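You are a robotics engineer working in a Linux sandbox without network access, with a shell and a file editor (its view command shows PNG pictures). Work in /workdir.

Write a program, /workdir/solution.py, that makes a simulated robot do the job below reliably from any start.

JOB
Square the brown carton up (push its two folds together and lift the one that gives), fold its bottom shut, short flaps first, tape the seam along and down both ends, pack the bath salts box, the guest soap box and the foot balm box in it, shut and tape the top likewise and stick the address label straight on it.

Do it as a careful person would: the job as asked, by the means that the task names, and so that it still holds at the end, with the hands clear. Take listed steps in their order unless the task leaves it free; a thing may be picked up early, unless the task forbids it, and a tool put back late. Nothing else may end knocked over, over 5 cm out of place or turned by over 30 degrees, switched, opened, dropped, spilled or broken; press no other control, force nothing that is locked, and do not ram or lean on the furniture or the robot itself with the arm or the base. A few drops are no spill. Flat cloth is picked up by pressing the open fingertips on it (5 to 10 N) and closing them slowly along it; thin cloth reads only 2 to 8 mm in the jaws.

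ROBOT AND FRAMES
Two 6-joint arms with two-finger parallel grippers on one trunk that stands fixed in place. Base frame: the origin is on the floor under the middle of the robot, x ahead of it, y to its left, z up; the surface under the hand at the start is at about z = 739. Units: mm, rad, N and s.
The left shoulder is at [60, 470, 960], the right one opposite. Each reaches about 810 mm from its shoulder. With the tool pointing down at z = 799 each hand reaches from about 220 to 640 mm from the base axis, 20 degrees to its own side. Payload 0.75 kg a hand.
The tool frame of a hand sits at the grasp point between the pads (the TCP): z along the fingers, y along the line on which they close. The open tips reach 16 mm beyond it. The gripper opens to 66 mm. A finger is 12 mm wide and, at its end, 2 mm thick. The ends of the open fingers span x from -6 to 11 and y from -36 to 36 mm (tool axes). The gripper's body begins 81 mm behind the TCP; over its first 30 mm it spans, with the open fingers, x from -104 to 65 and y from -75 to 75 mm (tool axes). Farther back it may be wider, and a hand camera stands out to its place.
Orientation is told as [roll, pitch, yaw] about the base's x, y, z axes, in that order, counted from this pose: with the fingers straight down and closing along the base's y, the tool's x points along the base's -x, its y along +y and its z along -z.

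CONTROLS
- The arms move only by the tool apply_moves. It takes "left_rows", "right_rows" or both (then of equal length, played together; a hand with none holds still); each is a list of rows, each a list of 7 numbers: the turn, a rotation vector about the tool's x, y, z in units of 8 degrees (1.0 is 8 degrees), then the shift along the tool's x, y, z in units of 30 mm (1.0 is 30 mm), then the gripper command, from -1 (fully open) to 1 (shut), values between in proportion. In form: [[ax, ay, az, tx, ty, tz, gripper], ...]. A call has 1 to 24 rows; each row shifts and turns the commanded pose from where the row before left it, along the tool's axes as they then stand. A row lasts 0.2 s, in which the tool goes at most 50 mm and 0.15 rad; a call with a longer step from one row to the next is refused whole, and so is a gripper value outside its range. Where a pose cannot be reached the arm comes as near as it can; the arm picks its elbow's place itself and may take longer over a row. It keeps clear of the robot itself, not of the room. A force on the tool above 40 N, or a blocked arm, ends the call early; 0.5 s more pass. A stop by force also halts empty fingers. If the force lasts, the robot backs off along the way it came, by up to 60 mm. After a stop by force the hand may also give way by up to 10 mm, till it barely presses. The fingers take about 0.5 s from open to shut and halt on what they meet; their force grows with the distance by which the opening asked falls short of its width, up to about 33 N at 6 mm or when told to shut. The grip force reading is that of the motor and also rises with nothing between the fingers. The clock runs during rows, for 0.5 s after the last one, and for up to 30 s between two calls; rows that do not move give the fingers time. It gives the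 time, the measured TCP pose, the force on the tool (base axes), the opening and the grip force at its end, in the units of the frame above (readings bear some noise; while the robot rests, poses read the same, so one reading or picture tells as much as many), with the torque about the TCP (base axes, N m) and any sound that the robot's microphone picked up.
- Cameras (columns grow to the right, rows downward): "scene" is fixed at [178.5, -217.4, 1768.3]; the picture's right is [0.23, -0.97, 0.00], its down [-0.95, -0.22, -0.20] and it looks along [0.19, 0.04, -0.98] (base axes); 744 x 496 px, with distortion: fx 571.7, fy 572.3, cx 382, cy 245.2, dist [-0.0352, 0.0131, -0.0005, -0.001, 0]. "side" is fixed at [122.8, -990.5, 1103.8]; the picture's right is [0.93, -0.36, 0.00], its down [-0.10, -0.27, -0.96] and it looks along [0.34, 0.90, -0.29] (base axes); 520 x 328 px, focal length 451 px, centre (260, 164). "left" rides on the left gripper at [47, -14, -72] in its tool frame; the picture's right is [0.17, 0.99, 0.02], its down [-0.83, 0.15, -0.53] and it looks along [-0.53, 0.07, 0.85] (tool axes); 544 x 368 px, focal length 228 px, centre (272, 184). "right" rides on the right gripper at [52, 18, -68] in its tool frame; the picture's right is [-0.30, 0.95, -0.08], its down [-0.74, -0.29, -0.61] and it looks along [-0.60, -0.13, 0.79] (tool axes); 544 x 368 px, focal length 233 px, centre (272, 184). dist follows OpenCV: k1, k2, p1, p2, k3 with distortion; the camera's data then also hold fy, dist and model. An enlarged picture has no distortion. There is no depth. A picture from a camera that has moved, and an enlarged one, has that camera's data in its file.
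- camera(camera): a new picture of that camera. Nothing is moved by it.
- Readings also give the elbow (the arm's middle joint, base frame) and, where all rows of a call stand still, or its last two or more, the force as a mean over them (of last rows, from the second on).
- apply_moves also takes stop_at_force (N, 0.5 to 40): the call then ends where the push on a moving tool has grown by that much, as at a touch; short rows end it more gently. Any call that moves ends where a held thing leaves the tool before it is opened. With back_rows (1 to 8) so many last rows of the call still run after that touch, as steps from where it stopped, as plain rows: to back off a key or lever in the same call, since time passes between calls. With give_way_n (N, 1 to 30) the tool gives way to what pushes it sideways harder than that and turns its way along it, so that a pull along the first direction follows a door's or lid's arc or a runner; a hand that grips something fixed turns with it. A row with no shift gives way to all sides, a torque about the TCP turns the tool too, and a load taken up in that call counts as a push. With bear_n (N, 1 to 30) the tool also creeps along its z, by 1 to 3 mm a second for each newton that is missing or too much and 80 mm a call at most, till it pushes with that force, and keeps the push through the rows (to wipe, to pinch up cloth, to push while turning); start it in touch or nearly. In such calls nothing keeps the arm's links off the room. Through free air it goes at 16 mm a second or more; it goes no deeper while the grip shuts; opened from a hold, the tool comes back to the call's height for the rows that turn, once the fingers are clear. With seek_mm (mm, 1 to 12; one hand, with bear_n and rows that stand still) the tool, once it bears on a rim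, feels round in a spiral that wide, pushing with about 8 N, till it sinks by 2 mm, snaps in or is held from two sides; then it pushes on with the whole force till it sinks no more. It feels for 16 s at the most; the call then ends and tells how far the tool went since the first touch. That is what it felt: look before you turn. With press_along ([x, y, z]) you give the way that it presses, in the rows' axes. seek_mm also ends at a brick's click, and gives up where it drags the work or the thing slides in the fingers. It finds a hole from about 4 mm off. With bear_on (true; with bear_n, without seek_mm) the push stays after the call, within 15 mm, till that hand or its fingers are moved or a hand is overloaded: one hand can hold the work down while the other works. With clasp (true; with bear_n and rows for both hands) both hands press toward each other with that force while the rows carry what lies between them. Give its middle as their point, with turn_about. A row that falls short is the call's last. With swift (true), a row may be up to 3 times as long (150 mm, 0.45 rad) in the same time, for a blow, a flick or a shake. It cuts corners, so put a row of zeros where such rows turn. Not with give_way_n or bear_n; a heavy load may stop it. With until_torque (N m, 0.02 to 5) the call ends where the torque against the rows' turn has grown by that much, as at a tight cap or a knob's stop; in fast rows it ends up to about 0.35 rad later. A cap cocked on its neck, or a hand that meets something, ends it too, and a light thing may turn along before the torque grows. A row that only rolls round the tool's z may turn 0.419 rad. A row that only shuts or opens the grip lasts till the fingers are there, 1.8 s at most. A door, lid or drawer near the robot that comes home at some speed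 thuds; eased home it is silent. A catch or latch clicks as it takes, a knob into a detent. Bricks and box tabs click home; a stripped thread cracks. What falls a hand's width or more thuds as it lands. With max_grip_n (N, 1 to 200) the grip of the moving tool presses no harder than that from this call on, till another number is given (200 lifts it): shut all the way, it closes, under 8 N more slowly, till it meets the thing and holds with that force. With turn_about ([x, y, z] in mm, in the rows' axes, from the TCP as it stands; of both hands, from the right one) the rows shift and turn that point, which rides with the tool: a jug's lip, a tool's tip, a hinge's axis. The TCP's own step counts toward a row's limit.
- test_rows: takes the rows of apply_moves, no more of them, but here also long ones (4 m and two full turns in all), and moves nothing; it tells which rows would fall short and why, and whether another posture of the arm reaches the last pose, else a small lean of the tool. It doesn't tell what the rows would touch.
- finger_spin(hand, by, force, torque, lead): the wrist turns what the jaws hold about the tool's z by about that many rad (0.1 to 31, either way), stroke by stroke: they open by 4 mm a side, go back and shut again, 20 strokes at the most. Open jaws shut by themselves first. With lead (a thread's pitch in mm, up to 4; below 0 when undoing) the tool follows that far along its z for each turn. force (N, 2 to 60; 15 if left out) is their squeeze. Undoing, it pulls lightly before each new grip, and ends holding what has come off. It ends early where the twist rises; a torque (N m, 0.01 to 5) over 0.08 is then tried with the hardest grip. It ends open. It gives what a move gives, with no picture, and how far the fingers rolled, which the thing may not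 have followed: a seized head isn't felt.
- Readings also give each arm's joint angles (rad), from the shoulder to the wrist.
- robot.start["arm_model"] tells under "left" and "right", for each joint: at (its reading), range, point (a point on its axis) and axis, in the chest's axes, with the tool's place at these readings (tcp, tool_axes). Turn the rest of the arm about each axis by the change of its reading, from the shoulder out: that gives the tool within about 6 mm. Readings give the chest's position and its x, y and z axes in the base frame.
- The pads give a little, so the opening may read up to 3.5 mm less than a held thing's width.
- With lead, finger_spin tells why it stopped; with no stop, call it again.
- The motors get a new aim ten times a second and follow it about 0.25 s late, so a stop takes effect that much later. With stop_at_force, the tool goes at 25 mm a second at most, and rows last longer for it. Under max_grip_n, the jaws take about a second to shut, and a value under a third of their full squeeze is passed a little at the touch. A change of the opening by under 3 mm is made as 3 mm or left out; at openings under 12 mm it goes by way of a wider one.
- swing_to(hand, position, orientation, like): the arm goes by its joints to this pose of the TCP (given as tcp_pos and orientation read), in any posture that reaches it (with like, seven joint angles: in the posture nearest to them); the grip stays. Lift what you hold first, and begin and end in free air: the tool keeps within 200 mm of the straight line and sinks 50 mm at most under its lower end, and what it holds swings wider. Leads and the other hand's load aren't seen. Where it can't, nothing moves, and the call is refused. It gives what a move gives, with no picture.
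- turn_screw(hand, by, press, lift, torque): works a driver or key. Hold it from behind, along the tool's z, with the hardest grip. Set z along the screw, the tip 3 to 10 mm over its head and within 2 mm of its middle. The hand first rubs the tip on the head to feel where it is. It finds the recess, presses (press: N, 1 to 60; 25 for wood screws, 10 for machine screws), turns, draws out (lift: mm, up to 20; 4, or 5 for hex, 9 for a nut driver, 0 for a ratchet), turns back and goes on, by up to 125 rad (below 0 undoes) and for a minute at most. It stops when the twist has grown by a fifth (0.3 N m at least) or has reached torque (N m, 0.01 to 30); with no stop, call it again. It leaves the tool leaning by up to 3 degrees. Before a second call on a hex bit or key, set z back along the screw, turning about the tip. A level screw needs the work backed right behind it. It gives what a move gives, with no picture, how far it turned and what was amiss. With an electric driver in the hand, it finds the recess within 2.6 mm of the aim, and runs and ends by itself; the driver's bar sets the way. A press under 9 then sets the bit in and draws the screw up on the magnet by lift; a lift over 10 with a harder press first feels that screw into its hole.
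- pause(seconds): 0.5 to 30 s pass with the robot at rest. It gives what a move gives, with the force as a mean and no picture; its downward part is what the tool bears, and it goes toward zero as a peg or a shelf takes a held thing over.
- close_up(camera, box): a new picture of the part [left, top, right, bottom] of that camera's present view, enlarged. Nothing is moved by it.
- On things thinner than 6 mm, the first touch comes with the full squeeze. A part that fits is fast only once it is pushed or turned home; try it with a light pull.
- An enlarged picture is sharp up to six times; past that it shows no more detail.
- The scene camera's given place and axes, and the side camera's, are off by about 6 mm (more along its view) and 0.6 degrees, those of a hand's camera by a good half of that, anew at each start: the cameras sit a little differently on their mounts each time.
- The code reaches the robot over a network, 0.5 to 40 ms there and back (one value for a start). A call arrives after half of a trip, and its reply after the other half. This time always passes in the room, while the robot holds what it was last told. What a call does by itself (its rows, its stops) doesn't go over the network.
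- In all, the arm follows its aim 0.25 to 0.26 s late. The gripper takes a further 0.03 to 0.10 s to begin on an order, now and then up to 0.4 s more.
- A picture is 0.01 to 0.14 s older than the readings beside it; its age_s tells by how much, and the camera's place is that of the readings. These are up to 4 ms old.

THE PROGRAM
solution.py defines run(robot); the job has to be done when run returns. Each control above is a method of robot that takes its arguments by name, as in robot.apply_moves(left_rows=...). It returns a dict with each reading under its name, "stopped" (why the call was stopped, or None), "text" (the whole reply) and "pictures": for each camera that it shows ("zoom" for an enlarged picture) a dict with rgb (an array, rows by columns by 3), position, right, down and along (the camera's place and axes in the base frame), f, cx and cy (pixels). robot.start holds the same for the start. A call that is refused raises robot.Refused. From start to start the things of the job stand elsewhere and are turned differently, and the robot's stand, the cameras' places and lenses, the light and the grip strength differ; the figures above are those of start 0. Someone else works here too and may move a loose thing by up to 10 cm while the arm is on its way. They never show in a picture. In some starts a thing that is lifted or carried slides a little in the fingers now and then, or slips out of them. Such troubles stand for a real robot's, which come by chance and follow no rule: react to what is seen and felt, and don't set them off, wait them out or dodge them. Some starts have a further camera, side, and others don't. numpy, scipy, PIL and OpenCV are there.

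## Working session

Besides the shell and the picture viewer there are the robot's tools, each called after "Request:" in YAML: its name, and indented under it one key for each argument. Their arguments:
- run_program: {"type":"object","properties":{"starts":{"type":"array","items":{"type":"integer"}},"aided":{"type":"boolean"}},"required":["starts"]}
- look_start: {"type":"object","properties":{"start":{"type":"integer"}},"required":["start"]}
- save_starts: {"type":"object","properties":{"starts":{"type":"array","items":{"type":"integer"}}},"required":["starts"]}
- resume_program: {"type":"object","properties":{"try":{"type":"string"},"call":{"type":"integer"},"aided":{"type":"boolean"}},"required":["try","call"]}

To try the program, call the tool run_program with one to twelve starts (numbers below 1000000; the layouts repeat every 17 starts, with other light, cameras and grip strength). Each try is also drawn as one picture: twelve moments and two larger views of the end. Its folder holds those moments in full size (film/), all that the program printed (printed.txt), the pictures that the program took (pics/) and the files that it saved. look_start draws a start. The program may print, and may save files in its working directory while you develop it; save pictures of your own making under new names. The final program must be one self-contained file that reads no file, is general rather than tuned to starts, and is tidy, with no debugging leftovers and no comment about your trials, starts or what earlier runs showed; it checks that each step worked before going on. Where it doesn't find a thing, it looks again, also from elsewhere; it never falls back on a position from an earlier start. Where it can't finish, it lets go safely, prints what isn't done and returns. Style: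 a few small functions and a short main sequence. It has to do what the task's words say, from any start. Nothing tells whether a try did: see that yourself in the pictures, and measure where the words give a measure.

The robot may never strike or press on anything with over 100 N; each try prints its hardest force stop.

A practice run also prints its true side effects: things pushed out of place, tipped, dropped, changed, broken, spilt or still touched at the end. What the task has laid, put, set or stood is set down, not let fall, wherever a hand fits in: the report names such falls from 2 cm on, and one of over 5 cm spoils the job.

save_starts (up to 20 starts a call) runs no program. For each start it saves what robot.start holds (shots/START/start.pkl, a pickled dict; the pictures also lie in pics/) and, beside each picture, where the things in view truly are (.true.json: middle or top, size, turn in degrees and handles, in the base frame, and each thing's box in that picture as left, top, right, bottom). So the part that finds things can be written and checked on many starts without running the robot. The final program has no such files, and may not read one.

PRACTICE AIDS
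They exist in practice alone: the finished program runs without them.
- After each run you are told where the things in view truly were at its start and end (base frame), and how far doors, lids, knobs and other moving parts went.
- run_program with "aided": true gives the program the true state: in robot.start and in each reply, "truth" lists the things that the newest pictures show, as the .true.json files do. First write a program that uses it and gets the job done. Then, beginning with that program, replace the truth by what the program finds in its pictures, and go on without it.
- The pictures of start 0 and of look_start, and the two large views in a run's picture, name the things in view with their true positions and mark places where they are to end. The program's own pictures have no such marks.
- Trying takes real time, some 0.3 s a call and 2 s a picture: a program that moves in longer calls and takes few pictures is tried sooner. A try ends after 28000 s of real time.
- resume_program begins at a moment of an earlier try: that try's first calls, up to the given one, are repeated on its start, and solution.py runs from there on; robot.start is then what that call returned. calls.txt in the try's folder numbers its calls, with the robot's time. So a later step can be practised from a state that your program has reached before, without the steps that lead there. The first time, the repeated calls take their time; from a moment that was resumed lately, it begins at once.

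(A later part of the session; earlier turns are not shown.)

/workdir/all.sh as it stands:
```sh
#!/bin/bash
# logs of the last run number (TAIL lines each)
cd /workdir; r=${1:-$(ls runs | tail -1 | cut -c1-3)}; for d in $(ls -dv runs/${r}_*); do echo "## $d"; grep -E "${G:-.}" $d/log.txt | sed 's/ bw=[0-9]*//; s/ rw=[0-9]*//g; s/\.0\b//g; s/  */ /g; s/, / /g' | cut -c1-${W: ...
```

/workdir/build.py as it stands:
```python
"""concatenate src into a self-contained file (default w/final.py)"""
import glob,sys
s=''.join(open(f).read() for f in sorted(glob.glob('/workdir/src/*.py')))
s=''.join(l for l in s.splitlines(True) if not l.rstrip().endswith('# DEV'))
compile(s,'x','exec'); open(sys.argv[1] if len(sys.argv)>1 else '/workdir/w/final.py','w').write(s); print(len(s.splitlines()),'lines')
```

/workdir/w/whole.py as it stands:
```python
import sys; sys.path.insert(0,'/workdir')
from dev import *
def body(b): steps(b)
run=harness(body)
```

Request:
run_program:
  starts: [17,19,21,23,25,28,29,32]
  aided: true

```text
start 17: the program ran to its end; ended at 192 s after 85 calls; force stops 0; side effects: none; picture: runs/097_start17/film.png
truly, at the start (base frame, mm): brown carton middle [380.0, -240.0, 741.0], turned -55.0 degrees; bath salts box middle [356.0, 133.0, 757.0], turned 112.0 degrees; brown carton inside top [343.0, -265.0, 817.0], turned -55.0 degrees; guest soap box middle [286.0, -2.0, 753.0], turned -20.0 degrees; foot balm box middle [250.0, 121.0, 755.0], turned -87.0 degrees; address label middle [499.0, 56.0, 814.0], turned -52.0 degrees; brown carton left wall middle [360.0, -211.0, 747.0], turned to 2.0 degrees (shut 90.0, open 0.0); brown carton left bottom flap middle [290.0, -259.0, 747.0], turned to 0.0 degrees (shut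 90.0, open 0.0); brown carton front bottom flap middle [307.0, -290.0, 741.0], turned to 0.0 degrees (shut 90.0, open 0.0); brown carton back wall middle [465.0, -363.0, 750.0], turned to 178.0 degrees (shut 90.0, open 0.0); brown carton back bottom flap middle [392.0, -414.0, 750.0], turned to 0.0 degrees (shut 90.0, open 0.0); brown carton left top flap middle [430.0, -162.0, 747.0], turned to 0.0 degrees (shut 90.0, open 0.0); brown carton front top flap middle [453.0, -189.0, 741.0], turned to 0.0 degrees (shut 90.0, open 0.0); brown carton back top flap middle [538.0, -312.0, 750.0], turned to 0.0 degrees (shut 90.0, open 0.0); brown carton right bottom flap middle [416.0, -440.0, 743.0], turned to -0.0 degrees (shut 90.0, open 0.0); label feeder middle [519.0, 72.0, 776.0], turned -52.0 degrees
truly, at the end (base frame, mm): brown carton middle [380.0, -240.0, 741.0], turned -55.0 degrees; bath salts box middle [356.0, 133.0, 757.0], turned 112.0 degrees; brown carton inside top [343.0, -265.0, 817.0], turned -55.0 degrees; guest soap box middle [286.0, -2.0, 753.0], turned -20.0 degrees; foot balm box middle [250.0, 121.0, 755.0], turned -87.0 degrees; address label middle [499.0, 56.0, 814.0], turned -52.0 degrees; red tape gun middle [458.0, -566.0, 768.0], turned 3.0 degrees; brown carton right bottom flap middle [416.0, -440.0, 743.0], turned to -0.0 degrees (shut 90.0, open 0.0); brown carton back bottom flap middle [392.0, -414.0, 750.0], turned to 0.0 degrees (shut 90.0, open 0.0)
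truly, parts that move: brown carton left wall turns from 90 (shut) to 0 (open) degrees: 2 at the start, 2 to 2 on the way, 2 at the end; brown carton left bottom flap turns from 90 (shut) to 0 (open) degrees: 0 at the start, 0 to 0 on the way, 0 at the end; brown carton front bottom flap turns from 90 (shut) to 0 (open) degrees: 0 at the start, 0 to 0 on the way, 0 at the end; brown carton back wall turns from 90 (shut) to 0 (open) degrees: 178 at the start, 178 to 178 on the way, 178 at the end; brown carton back bottom flap turns from 90 (shut) to 0 (open) degrees: 0 at the start, 0 to 0 on the way, 0 at the end; brown carton left top flap turns from 90 (shut) to 0 (open) degrees: 0 at the start, 0 to 0 on the way, 0 at the end; brown carton front top flap turns from 90 (shut) to 0 (open) degrees: 0 at the start, 0 to 0 on the way, 0 at the end; brown carton back top flap turns from 90 (shut) to 0 (open) degrees: 0 at the start, 0 to 0 on the way, 0 at the end

start 19: the program ran to its end; ended at 286 s after 151 calls; force stops 0; side effects: none; picture: runs/097_start19/film.png
truly, at the start (base frame, mm): brown carton middle [388.0, -163.0, 735.0], turned -116.0 degrees; bath salts box middle [393.0, 194.0, 754.0], turned -69.0 degrees; brown carton inside top [348.0, -144.0, 812.0], turned -116.0 degrees; guest soap box middle [313.0, 55.0, 749.0], turned -91.0 degrees; foot balm box middle [472.0, 31.0, 752.0], turned -77.0 degrees; address label middle [580.0, 77.0, 808.0], turned -99.0 degrees; brown carton left bottom flap middle [327.0, -94.0, 741.0], turned to 0.0 degrees (shut 90.0, open 0.0); brown carton front bottom flap middle [308.0, -124.0, 735.0], turned to 0.0 degrees (shut 90.0, open 0.0); brown carton left wall middle [403.0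, -131.0, 741.0], turned to 2.0 degrees (shut 90.0, open 0.0); brown carton back bottom flap middle [243.0, -260.0, 744.0], turned to 0.0 degrees (shut 90.0, open 0.0); brown carton back wall middle [324.0, -298.0, 744.0], turned to 178.0 degrees (shut 90.0, open 0.0); brown carton left top flap middle [480.0, -168.0, 741.0], turned to 0.0 degrees (shut 90.0, open 0.0); brown carton front top flap middle [468.0, -201.0, 735.0], turned to 0.0 degrees (shut 90.0, open 0.0); brown carton back top flap middle [404.0, -336.0, 744.0], turned to 0.0 degrees (shut 90.0, open 0.0); label feeder middle [605.0, 73.0, 771.0], turned -99.0 degrees
truly, at the end (base frame, mm): brown carton middle [388.0, -163.0, 735.0], turned -116.0 degrees; bath salts box middle [393.0, 194.0, 754.0], turned -69.0 degrees; brown carton inside top [348.0, -144.0, 812.0], turned -116.0 degrees; guest soap box middle [386.0, 320.0, 749.0], turned -179.0 degrees; foot balm box middle [471.0, 88.0, 754.0], turned -76.0 degrees; address label middle [580.0, 77.0, 808.0], turned -99.0 degrees; red tape gun middle [371.0, -536.0, 762.0], turned 29.0 degrees
truly, parts that move: brown carton left bottom flap turns from 90 (shut) to 0 (open) degrees: 0 at the start, 0 to 0 on the way, 0 at the end; brown carton front bottom flap turns from 90 (shut) to 0 (open) degrees: 0 at the start, 0 to 0 on the way, 0 at the end; brown carton left wall turns from 90 (shut) to 0 (open) degrees: 2 at the start, 2 to 2 on the way, 2 at the end; brown carton back bottom flap turns from 90 (shut) to 0 (open) degrees: 0 at the start, 0 to 0 on the way, 0 at the end; brown carton back wall turns from 90 (shut) to 0 (open) degrees: 178 at the start, 178 to 178 on the way, 178 at the end; brown carton left top flap turns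 from 90 (shut) to 0 (open) degrees: 0 at the start, 0 to 0 on the way, 0 at the end; brown carton front top flap turns from 90 (shut) to 0 (open) degrees: 0 at the start, 0 to 0 on the way, 0 at the end; brown carton back top flap turns from 90 (shut) to 0 (open) degrees: 0 at the start, 0 to 0 on the way, 0 at the end

start 21: the program ran to its end; ended at 197 s after 116 calls; force stops 0; side effects: none; picture: runs/097_start21/film.png
truly, at the start (base frame, mm): bath salts box middle [356.0, 174.0, 763.0], turned -98.0 degrees; brown carton inside top [448.0, -141.0, 820.0], turned -125.0 degrees; guest soap box middle [463.0, 300.0, 758.0], turned 178.0 degrees; foot balm box middle [367.0, 39.0, 761.0], turned -101.0 degrees; address label middle [503.0, 50.0, 817.0], turned -100.0 degrees; brown carton back bottom flap middle [325.0, -238.0, 752.0], turned to 0.0 degrees (shut 90.0, open 0.0); brown carton right bottom flap middle [308.0, -269.0, 746.0], turned to -0.0 degrees (shut 90.0, open 0.0); brown carton front bottom flap middle [412.0, -115.0, 743.0], turned to 0.0 degrees (shut 90.0, open 0.0); brown carton left bottom flap middle [435.0, -89.0, 750.0], turned to 0.0 degrees (shut 90.0, open 0.0); label feeder middle [529.0, 46.0, 779.0], turned -100.0 degrees; brown carton back wall middle [398.0, -289.0, 752.0], turned to 178.0 degrees (shut 90.0, open 0.0); brown carton left wall middle [505.0, -138.0, 750.0], turned to 2.0 degrees (shut 90.0, open 0.0); brown carton back top flap middle [470.0, -340.0, 752.0], turned to 0.0 degrees (shut 90.0, open 0.0); brown carton front top flap middle [557.0, -218.0, 743.0], turned to 0.0 degrees (shut 90.0, open 0.0); brown carton left top flap middle [574.0, -187.0, 750.0], turned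 to 0.0 degrees (shut 90.0, open 0.0)
truly, at the end (base frame, mm): brown carton middle [502.0, -190.0, 743.0], turned -119.0 degrees; bath salts box middle [356.0, 174.0, 763.0], turned -98.0 degrees; brown carton inside top [463.0, -169.0, 820.0], turned -119.0 degrees; guest soap box middle [463.0, 300.0, 758.0], turned 178.0 degrees; foot balm box middle [462.0, 200.0, 761.0], turned -135.0 degrees; address label middle [503.0, 50.0, 817.0], turned -100.0 degrees; brown carton right wall middle [413.0, -352.0, 746.0], turned to 2.0 degrees (shut 90.0, open 0.0); brown carton right bottom flap middle [339.0, -311.0, 746.0], turned to 0.0 degrees (shut 90.0, open 0.0); brown carton back wall middle [430.0, -321.0, 752.0], turned to 178.0 degrees (shut 90.0, open 0.0); brown carton back bottom flap middle [352.0, -279.0, 752.0], turned to 0.0 degrees (shut 90.0, open 0.0); brown carton right top flap middle [488.0, -393.0, 746.0], turned to 0.0 degrees (shut 90.0, open 0.0); red tape gun middle [439.0, -536.0, 770.0], turned -44.0 degrees; brown carton back top flap middle [508.0, -364.0, 752.0], turned to 0.0 degrees (shut 90.0, open 0.0); brown carton front bottom flap middle [424.0, -147.0, 743.0], turned to -0.1 degrees (shut 90.0, open 0.0); brown carton front top flap middle [580.0, -233.0, 744.0], turned to 0.9 degrees (shut 90.0, open 0.0); brown carton left wall middle [519.0, -159.0, 750.0], turned to 2.0 degrees (shut 90.0, open 0.0)
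truly, parts that move: brown carton back bottom flap turns from 90 (shut) to 0 (open) degrees: 0 at the start, 0 to 0 on the way, 0 at the end; brown carton right bottom flap turns from 90 (shut) to 0 (open) degrees: -0 at the start, -0 to -0 on the way, 0 at the end; brown carton front bottom flap turns from 90 (shut) to 0 (open) degrees: 0 at the start, -0.1 to 0 on the way, -0.1 at the end; brown carton left bottom flap turns from 90 (shut) to 0 (open) degrees: 0 at the start, 0 to 0.5 on the way, 0.4 at the end; brown carton back wall turns from 90 (shut) to 0 (open) degrees: 178 at the start, 178 to 178 on the way, 178 at the end; brown carton left wall turns from 90 (shut) to 0 (open) degrees: 2 at the start, 2 to 2 on the way, 2 at the end; brown carton back top flap turns from 90 (shut) to 0 (open) degrees: 0 at the start, 0 to 0 on the way, 0 at the end; brown carton front top flap turns from 90 (shut) to 0 (open) degrees: 0 at the start, 0 to 0.9 on the way, 0.9 at the end

start 23: the program ran to its end; ended at 352 s after 161 calls; force stops 0; side effects: gift gun is still touched; picture: runs/097_start23/film.png
truly, at the start (base frame, mm): brown carton middle [452.0, -114.0, 748.0], turned -101.0 degrees; bath salts box middle [458.0, 103.0, 766.0], turned 2.0 degrees; brown carton inside top [408.0, -105.0, 825.0], turned -101.0 degrees; guest soap box middle [444.0, 351.0, 761.0], turned 78.0 degrees; foot balm box middle [525.0, 187.0, 764.0], turned 13.0 degrees; address label middle [653.0, 134.0, 822.0], turned -60.0 degrees; brown carton left bottom flap middle [376.0, -63.0, 755.0], turned to 0.0 degrees (shut 90.0, open 0.0); brown carton front bottom flap middle [365.0, -96.0, 748.0], turned to 0.0 degrees (shut 90.0, open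 0.0); brown carton left wall middle [459.0, -79.0, 755.0], turned to 2.0 degrees (shut 90.0, open 0.0); brown carton back bottom flap middle [335.0, -243.0, 757.0], turned to 0.0 degrees (shut 90.0, open 0.0); brown carton back wall middle [422.0, -261.0, 757.0], turned to 178.0 degrees (shut 90.0, open 0.0); brown carton left top flap middle [542.0, -96.0, 755.0], turned to 0.0 degrees (shut 90.0, open 0.0); brown carton front top flap middle [539.0, -132.0, 748.0], turned to 0.0 degrees (shut 90.0, open 0.0); brown carton back top flap middle [509.0, -278.0, 757.0], turned to 0.0 degrees (shut 90.0, open 0.0)
truly, at the end (base frame, mm): brown carton middle [402.0, -341.0, 873.0], turned -7.0 degrees; bath salts box middle [458.0, 103.0, 766.0], turned 2.0 degrees; brown carton inside top [412.0, -265.0, 917.0], turned -7.0 degrees; guest soap box middle [444.0, 351.0, 761.0], turned 78.0 degrees; foot balm box middle [525.0, 187.0, 764.0], turned 13.0 degrees; address label middle [653.0, 134.0, 822.0], turned -60.0 degrees; brown carton left wall middle [304.0, -251.0, 873.0], turned to 87.4 degrees (shut 90.0, open 0.0); red tape gun middle [582.0, -496.0, 938.0], turned -13.0 degrees; brown carton left bottom flap middle [342.0, -258.0, 920.0], turned to 89.6 degrees (shut 90.0, open 0.0); brown carton back wall middle [428.0, -190.0, 873.0], turned to 92.6 degrees (shut 90.0, open 0.0); brown carton back bottom flap middle [427.0, -194.0, 962.0], turned to 5.5 degrees (shut 90.0, open 0.0); brown carton left top flap middle [304.0, -251.0, 788.0], turned to -0.2 degrees (shut 90.0, open 0.0); brown carton back top flap middle [428.0, -190.0, 784.0], turned to -0.1 degrees (shut 90.0, open 0.0); brown carton front bottom flap middle [406.0, -311.0, 947.0],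 turned to 52.9 degrees (shut 90.0, open 0.0); brown carton right bottom flap middle [488.0, -273.0, 920.0], turned to 89.6 degrees (shut 90.0, open 0.0); brown carton front top flap middle [402.0, -341.0, 784.0], turned to 1.0 degrees (shut 90.0, open 0.0)
truly, parts that move: brown carton left bottom flap turns from 90 (shut) to 0 (open) degrees: 0 at the start, 0 to 147.6 on the way, 89.6 at the end; brown carton front bottom flap turns from 90 (shut) to 0 (open) degrees: 0 at the start, -0.1 to 90.3 on the way, 52.9 at the end; brown carton left wall turns from 90 (shut) to 0 (open) degrees: 2 at the start, 2 to 135 on the way, 87.4 at the end; brown carton back bottom flap turns from 90 (shut) to 0 (open) degrees: 0 at the start, -4 to 5.5 on the way, 5.5 at the end; brown carton back wall turns from 90 (shut) to 0 (open) degrees: 178 at the start, 45 to 178 on the way, 92.6 at the end; brown carton left top flap turns from 90 (shut) to 0 (open) degrees: 0 at the start, -0.2 to 0 on the way, -0.2 at the end; brown carton front top flap turns from 90 (shut) to 0 (open) degrees: 0 at the start, -0.6 to 1.6 on the way, 1 at the end; brown carton back top flap turns from 90 (shut) to 0 (open) degrees: 0 at the start, -0.1 to 2.1 on the way, -0.1 at the end

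start 25: the program ran to its end; ended at 342 s after 252 calls; force stops 0; side effects: none; picture: runs/097_start25/film.png
truly, at the start (base frame, mm): brown carton middle [495.0, -66.0, 741.0], turned -76.0 degrees; bath salts box middle [458.0, 141.0, 758.0], turned -160.0 degrees; brown carton inside top [451.0, -77.0, 818.0], turned -76.0 degrees; guest soap box middle [328.0, 153.0, 754.0], turned -63.0 degrees; foot balm box middle [361.0, 325.0, 756.0], turned 5.0 degrees; address label middle [503.0, 329.0, 814.0], turned -91.0 degrees; label feeder middle [529.0, 328.0, 777.0], turned -91.0 degrees; brown carton left bottom flap middle [404.0, -53.0, 747.0], turned to 0.0 degrees (shut 90.0, open 0.0); brown carton front bottom flap middle [408.0, -88.0, 741.0], turned to 0.0 degrees (shut 90.0, open 0.0); brown carton left wall middle [486.0, -32.0, 747.0], turned to 2.0 degrees (shut 90.0, open 0.0); brown carton back bottom flap middle [445.0, -233.0, 750.0], turned to 0.0 degrees (shut 90.0, open 0.0); brown carton left top flap middle [569.0, -11.0, 747.0], turned to 0.0 degrees (shut 90.0, open 0.0); brown carton right bottom flap middle [457.0, -266.0, 744.0], turned to -0.0 degrees (shut 90.0, open 0.0); brown carton back wall middle [531.0, -212.0, 750.0], turned to 178.0 degrees (shut 90.0, open 0.0); brown carton front top flap middle [581.0, -45.0, 741.0], turned to 0.0 degrees (shut 90.0, open 0.0)
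truly, at the end (base frame, mm): brown carton middle [519.0, -49.0, 741.0], turned -75.0 degrees; bath salts box middle [458.0, 141.0, 758.0], turned -160.0 degrees; brown carton inside top [476.0, -60.0, 818.0], turned -75.0 degrees; guest soap box middle [328.0, 153.0, 754.0], turned -63.0 degrees; foot balm box middle [361.0, 325.0, 756.0], turned 5.0 degrees; address label middle [503.0, 329.0, 814.0], turned -91.0 degrees; brown carton left bottom flap middle [428.0, -37.0, 747.0], turned to 0.3 degrees (shut 90.0, open 0.0); brown carton left wall middle [510.0, -15.0, 747.0], turned to 2.0 degrees (shut 90.0, open 0.0); brown carton front bottom flap middle [434.0, -72.0, 741.0], turned to 0.0 degrees (shut 90.0, open 0.0); brown carton left top flap middle [592.0, 8.0, 747.0], turned to 0.0 degrees (shut 90.0, open 0.0); brown carton back wall middle [559.0, -193.0, 750.0], turned to 178.0 degrees (shut 90.0, open 0.0); brown carton front top flap middle [605.0, -25.0, 741.0], turned to 0.0 degrees (shut 90.0, open 0.0); brown carton back top flap middle [645.0, -170.0, 750.0], turned to 0.0 degrees (shut 90.0, open 0.0); brown carton back bottom flap middle [473.0, -217.0, 750.0], turned to 0.0 degrees (shut 90.0, open 0.0); brown carton right bottom flap middle [486.0, -250.0, 744.0], turned to -0.0 degrees (shut 90.0, open 0.0); carton leaflet middle [777.0, 32.0, 872.0], turned -76.0 degrees
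truly, parts that move: brown carton left bottom flap turns from 90 (shut) to 0 (open) degrees: 0 at the start, 0 to 0.5 on the way, 0.3 at the end; brown carton front bottom flap turns from 90 (shut) to 0 (open) degrees: 0 at the start, 0 to 0 on the way, 0 at the end; brown carton left wall turns from 90 (shut) to 0 (open) degrees: 2 at the start, 2 to 2 on the way, 2 at the end; brown carton back bottom flap turns from 90 (shut) to 0 (open) degrees: 0 at the start, 0 to 0 on the way, 0 at the end; brown carton left top flap turns from 90 (shut) to 0 (open) degrees: 0 at the start, 0 to 0 on the way, 0 at the end; brown carton right bottom flap turns from 90 (shut) to 0 (open) degrees: -0 at the start, -0 to -0 on the way, -0 at the end; brown carton back wall turns from 90 (shut) to 0 (open) degrees: 178 at the start, 178 to 178 on the way, 178 at the end; brown carton front top flap turns from 90 (shut) to 0 (open) degrees: 0 at the start, 0 to 0 on the way, 0 at the end

start 28: the program ran to its end; ended at 769 s after 386 calls; force stops 0; side effects: none; picture: runs/097_start28/film.png
truly, at the start (base frame, mm): brown carton middle [336.0, -249.0, 732.0], turned -101.0 degrees; bath salts box middle [402.0, -29.0, 750.0], turned 160.0 degrees; brown carton inside top [293.0, -241.0, 809.0], turned -101.0 degrees; guest soap box middle [421.0, 235.0, 745.0], turned -19.0 degrees; foot balm box middle [350.0, 124.0, 748.0], turned -23.0 degrees; address label middle [570.0, -74.0, 806.0], turned -67.0 degrees; brown carton back wall middle [307.0, -396.0, 741.0], turned to 178.0 degrees (shut 90.0, open 0.0); brown carton back top flap middle [394.0, -414.0, 741.0], turned to 0.0 degrees (shut 90.0, open 0.0); brown carton front top flap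 middle [424.0, -267.0, 732.0], turned to 0.0 degrees (shut 90.0, open 0.0); brown carton left top flap middle [427.0, -232.0, 739.0], turned to 0.0 degrees (shut 90.0, open 0.0); brown carton left wall middle [343.0, -215.0, 739.0], turned to 2.0 degrees (shut 90.0, open 0.0); label feeder middle [594.0, -64.0, 768.0], turned -67.0 degrees; brown carton back bottom flap middle [220.0, -379.0, 741.0], turned to 0.0 degrees (shut 90.0, open 0.0); brown carton front bottom flap middle [249.0, -232.0, 732.0], turned to 0.0 degrees (shut 90.0, open 0.0); brown carton left bottom flap middle [260.0, -198.0, 739.0], turned to 0.0 degrees (shut 90.0, open 0.0); red tape gun middle [354.0, -632.0, 759.0], turned 3.0 degrees
truly, at the end (base frame, mm): brown carton middle [435.0, -136.0, 783.0], turned -56.0 degrees; bath salts box middle [371.0, -159.0, 756.0], turned 34.0 degrees; brown carton inside top [371.0, -178.0, 738.0], turned -56.0 degrees; guest soap box middle [421.0, 235.0, 745.0], turned -19.0 degrees; foot balm box middle [350.0, 124.0, 748.0], turned -23.0 degrees; address label middle [570.0, -74.0, 806.0], turned -67.0 degrees; red tape gun middle [349.0, -630.0, 759.0], turned 3.0 degrees
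truly, parts that move: brown carton back wall turns from 90 (shut) to 0 (open) degrees: 178 at the start, 45 to 178 on the way, 92.6 at the end; brown carton back top flap turns from 90 (shut) to 0 (open) degrees: 0 at the start, 0 to 8 on the way, 1.2 at the end; brown carton front top flap turns from 90 (shut) to 0 (open) degrees: 0 at the start, -6.1 to 1.7 on the way, 0.2 at the end; brown carton left top flap turns from 90 (shut) to 0 (open) degrees: 0 at the start, -1.2 to 0 on the way, -1.1 at the end; brown carton left wall turns from 90 (shut) to 0 (open) degrees: 2 at the start, 2 to 135 on the way, 87.4 at the end; brown carton back bottom flap turns from 90 (shut) to 0 (open) degrees: 0 at the start, -9.3 to 90.3 on the way, 90.3 at the end; brown carton front bottom flap turns from 90 (shut) to 0 (open) degrees: 0 at the start, 0 to 90.4 on the way, 90.3 at the end; brown carton left bottom flap turns from 90 (shut) to 0 (open) degrees: 0 at the start, -0.3 to 149.8 on the way, 89.9 at the end

start 29: the program ran to its end; ended at 157 s after 101 calls; force stops 0; side effects: none; picture: runs/097_start29/film.png
truly, at the start (base frame, mm): brown carton middle [442.0, -58.0, 732.0], turned -80.0 degrees; bath salts box middle [410.0, 303.0, 750.0], turned -78.0 degrees; brown carton inside top [398.0, -66.0, 809.0], turned -80.0 degrees; guest soap box middle [420.0, 168.0, 745.0], turned 175.0 degrees; foot balm box middle [647.0, 329.0, 748.0], turned 118.0 degrees; address label middle [581.0, 201.0, 806.0], turned -95.0 degrees; brown carton left bottom flap middle [352.0, -39.0, 739.0], turned to 0.0 degrees (shut 90.0, open 0.0); brown carton front bottom flap middle [355.0, -74.0, 732.0], turned to 0.0 degrees (shut 90.0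, open 0.0); brown carton left wall middle [436.0, -24.0, 739.0], turned to 2.0 degrees (shut 90.0, open 0.0); brown carton back bottom flap middle [381.0, -222.0, 741.0], turned to 0.0 degrees (shut 90.0, open 0.0); brown carton back wall middle [469.0, -206.0, 741.0], turned to 178.0 degrees (shut 90.0, open 0.0); brown carton right bottom flap middle [391.0, -256.0, 735.0], turned to -0.0 degrees (shut 90.0, open 0.0); brown carton left top flap middle [520.0, -9.0, 739.0], turned to 0.0 degrees (shut 90.0, open 0.0); brown carton front top flap middle [530.0, -43.0, 732.0], turned to 0.0 degrees (shut 90.0, open 0.0); brown carton right wall middle [475.0, -241.0, 735.0], turned to 2.0 degrees (shut 90.0, open 0.0); brown carton back top flap middle [556.0, -190.0, 741.0], turned to 0.0 degrees (shut 90.0, open 0.0)
truly, at the end (base frame, mm): bath salts box middle [410.0, 303.0, 750.0], turned -78.0 degrees; brown carton inside top [404.0, -47.0, 809.0], turned -99.0 degrees; guest soap box middle [420.0, 168.0, 745.0], turned 175.0 degrees; foot balm box middle [647.0, 329.0, 748.0], turned 118.0 degrees; address label middle [581.0, 201.0, 806.0], turned -95.0 degrees; brown carton back wall middle [424.0, -202.0, 741.0], turned to 178.0 degrees (shut 90.0, open 0.0); brown carton left bottom flap middle [370.0, -5.0, 739.0], turned to 0.2 degrees (shut 90.0, open 0.0); brown carton right wall middle [418.0, -237.0, 735.0], turned to 2.0 degrees (shut 90.0, open 0.0); brown carton back top flap middle [511.0, -216.0, 741.0], turned to -0.0 degrees (shut 90.0, open 0.0); brown carton left wall middle [453.0, -19.0, 739.0], turned to 2.0 degrees (shut 90.0, open 0.0); brown carton back bottom flap middle [336.0, -187.0, 741.0], turned to 0.0 degrees (shut 90.0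, open 0.0); brown carton front bottom flap middle [360.0, -39.0, 732.0], turned to 0.0 degrees (shut 90.0, open 0.0); brown carton right bottom flap middle [334.0, -223.0, 735.0], turned to -0.0 degrees (shut 90.0, open 0.0); brown carton front top flap middle [535.0, -68.0, 732.0], turned to 0.0 degrees (shut 90.0, open 0.0); brown carton left top flap middle [537.0, -33.0, 739.0], turned to 0.0 degrees (shut 90.0, open 0.0); label feeder middle [607.0, 198.0, 768.0], turned -95.0 degrees
truly, parts that move: brown carton left bottom flap turns from 90 (shut) to 0 (open) degrees: 0 at the start, 0 to 0.3 on the way, 0.2 at the end; brown carton front bottom flap turns from 90 (shut) to 0 (open) degrees: 0 at the start, 0 to 0 on the way, 0 at the end; brown carton left wall turns from 90 (shut) to 0 (open) degrees: 2 at the start, 2 to 2 on the way, 2 at the end; brown carton back bottom flap turns from 90 (shut) to 0 (open) degrees: 0 at the start, 0 to 0 on the way, 0 at the end; brown carton back wall turns from 90 (shut) to 0 (open) degrees: 178 at the start, 178 to 178 on the way, 178 at the end; brown carton right bottom flap turns from 90 (shut) to 0 (open) degrees: -0 at the start, -0 to -0 on the way, -0 at the end; brown carton left top flap turns from 90 (shut) to 0 (open) degrees: 0 at the start, 0 to 0 on the way, 0 at the end; brown carton front top flap turns from 90 (shut) to 0 (open) degrees: 0 at the start, 0 to 0 on the way, 0 at the end

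start 32: the program ran to its end; ended at 236 s after 165 calls; force stops 0; side effects: none; picture: runs/097_start32/film.png
truly, at the start (base frame, mm): brown carton middle [371.0, -198.0, 732.0], turned -101.0 degrees; bath salts box middle [398.0, 194.0, 751.0], turned 121.0 degrees; brown carton inside top [327.0, -190.0, 809.0], turned -101.0 degrees; guest soap box middle [505.0, 144.0, 746.0], turned -143.0 degrees; foot balm box middle [484.0, -17.0, 749.0], turned -38.0 degrees; address label middle [618.0, 88.0, 806.0], turned -108.0 degrees; brown carton left wall middle [377.0, -164.0, 739.0], turned to 2.0 degrees (shut 90.0, open 0.0); brown carton left top flap middle [461.0, -180.0, 739.0], turned to 0.0 degrees (shut 90.0, open 0.0); brown carton left bottom flap middle [294.0, -148.0, 739.0], turned to 0.0 degrees (shut 90.0, open 0.0); brown carton front top flap middle [458.0, -215.0, 732.0], turned to 0.0 degrees (shut 90.0, open 0.0); brown carton front bottom flap middle [283.0, -181.0, 732.0], turned to 0.0 degrees (shut 90.0, open 0.0); brown carton back wall middle [342.0, -345.0, 741.0], turned to 178.0 degrees (shut 90.0, open 0.0); brown carton back top flap middle [429.0, -362.0, 741.0], turned to 0.0 degrees (shut 90.0, open 0.0); brown carton back bottom flap middle [255.0, -329.0, 741.0], turned to 0.0 degrees (shut 90.0, open 0.0); label feeder middle [643.0, 79.0, 768.0], turned -108.0 degrees; carton leaflet middle [750.0, -274.0, 863.0], turned -111.0 degrees
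truly, at the end (base frame, mm): brown carton middle [454.0, -194.0, 732.0], turned -93.0 degrees; bath salts box middle [398.0, 194.0, 751.0], turned 121.0 degrees; brown carton inside top [409.0, -192.0, 809.0], turned -93.0 degrees; guest soap box middle [505.0, 144.0, 746.0], turned -143.0 degrees; foot balm box middle [484.0, -17.0, 749.0], turned -38.0 degrees; address label middle [618.0, 88.0, 806.0], turned -108.0 degrees; brown carton back wall middle [445.0, -344.0, 741.0], turned to 178.0 degrees (shut 90.0, open 0.0); brown carton back top flap middle [534.0, -349.0, 741.0], turned to 0.0 degrees (shut 90.0, open 0.0); brown carton left bottom flap middle [371.0, -154.0, 739.0], turned to 0.0 degrees (shut 90.0, open 0.0); brown carton left wall middle [456.0, -159.0, 739.0], turned to 2.0 degrees (shut 90.0, open 0.0); brown carton back bottom flap middle [357.0, -339.0, 741.0], turned to 0.0 degrees (shut 90.0, open 0.0); brown carton front bottom flap middle [365.0, -189.0, 732.0], turned to 0.0 degrees (shut 90.0, open 0.0); brown carton front top flap middle [543.0, -199.0, 732.0], turned to 0.0 degrees (shut 90.0, open 0.0); brown carton left top flap middle [541.0, -164.0, 739.0], turned to 0.0 degrees (shut 90.0, open 0.0); carton leaflet middle [750.0, -274.0, 863.0], turned -111.0 degrees; red tape gun middle [387.0, -594.0, 759.0], turned 32.0 degrees
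truly, parts that move: brown carton left wall turns from 90 (shut) to 0 (open) degrees: 2 at the start, 2 to 2 on the way, 2 at the end; brown carton left top flap turns from 90 (shut) to 0 (open) degrees: 0 at the start, 0 to 0 on the way, 0 at the end; brown carton left bottom flap turns from 90 (shut) to 0 (open) degrees: 0 at the start, 0 to 0 on the way, 0 at the end; brown carton front top flap turns from 90 (shut) to 0 (open) degrees: 0 at the start, 0 to 0 on the way, 0 at the end; brown carton front bottom flap turns from 90 (shut) to 0 (open) degrees: 0 at the start, 0 to 0 on the way, 0 at the end; brown carton back wall turns from 90 (shut) to 0 (open) degrees: 178 at the start, 178 to 178 on the way, 178 at the end; brown carton back top flap turns from 90 (shut) to 0 (open) degrees: 0 at the start, 0 to 0 on the way, 0 at the end; brown carton back bottom flap turns from 90 (shut) to 0 (open) degrees: 0 at the start, 0 to 0 on the way, 0 at the end
```

```bash
cd /workdir; G='== done|Error|Failed|END|shown|label' TAIL=6 W=110 ./all.sh
```

```text
## runs/097_start17
[49] == done 0 survey 
 raise Failed(f"the {name} box could not be picked up")
dev.Failed: the guest soap box could not be picked up
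[85] END t 192.3 real 178.6
## runs/097_start19
[52] == done 0 survey 
 raise Failed(f"the {name} box could not be picked up")
dev.Failed: the foot balm box could not be picked up
[151] END t 286.2 real 272
## runs/097_start21
[51] == done 0 survey 
 raise Failed(f"there is no room to {what}")
dev.Failed: there is no room to hold the flat carton
[116] END t 196.5 real 202.4
## runs/097_start23
[52] == done 0 survey 
[85] == done 1 square_up (415 -185 -48)
 for i in range(max(first,b.n>0),last): STEPS[i](b); b.park(); b.say('== done',i,STEPS[i].__name__,b.workplace
 raise Failed("a place is out of reach")
dev.Failed: a place is out of reach
[161] END t 351.6 real 381.6
## runs/097_start25
[49] == done 0 survey 
 for i in range(max(first,b.n>0),last): STEPS[i](b); b.park(); b.say('== done',i,STEPS[i].__name__,b.workplace
 raise Failed("the flat carton would not slide")
dev.Failed: the flat carton would not slide
[252] END t 342.4 real 347.2
## runs/097_start28
[295] == done 2 seal 
[315] == done 3 turn_over (375 -175 -56)
 for i in range(max(first,b.n>0),last): STEPS[i](b); b.park(); b.say('== done',i,STEPS[i].__name__,b.workplace
 raise Failed(f"the {name} box could not be picked up")
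dev.Failed: the guest soap box could not be picked up
[386] END t 768.8 real 858
## runs/097_start29
[49] == done 0 survey 
 for i in range(max(first,b.n>0),last): STEPS[i](b); b.park(); b.say('== done',i,STEPS[i].__name__,b.workplace
 raise Failed("a place is out of reach")
dev.Failed: a place is out of reach
[101] END t 156.7 real 174.2
## runs/097_start32
[51] == done 0 survey 
 for i in range(max(first,b.n>0),last): STEPS[i](b); b.park(); b.say('== done',i,STEPS[i].__name__,b.workplace
 raise Failed("the flat carton would not slide")
dev.Failed: the flat carton would not slide
[165] END t 236.4 real 263.3
```

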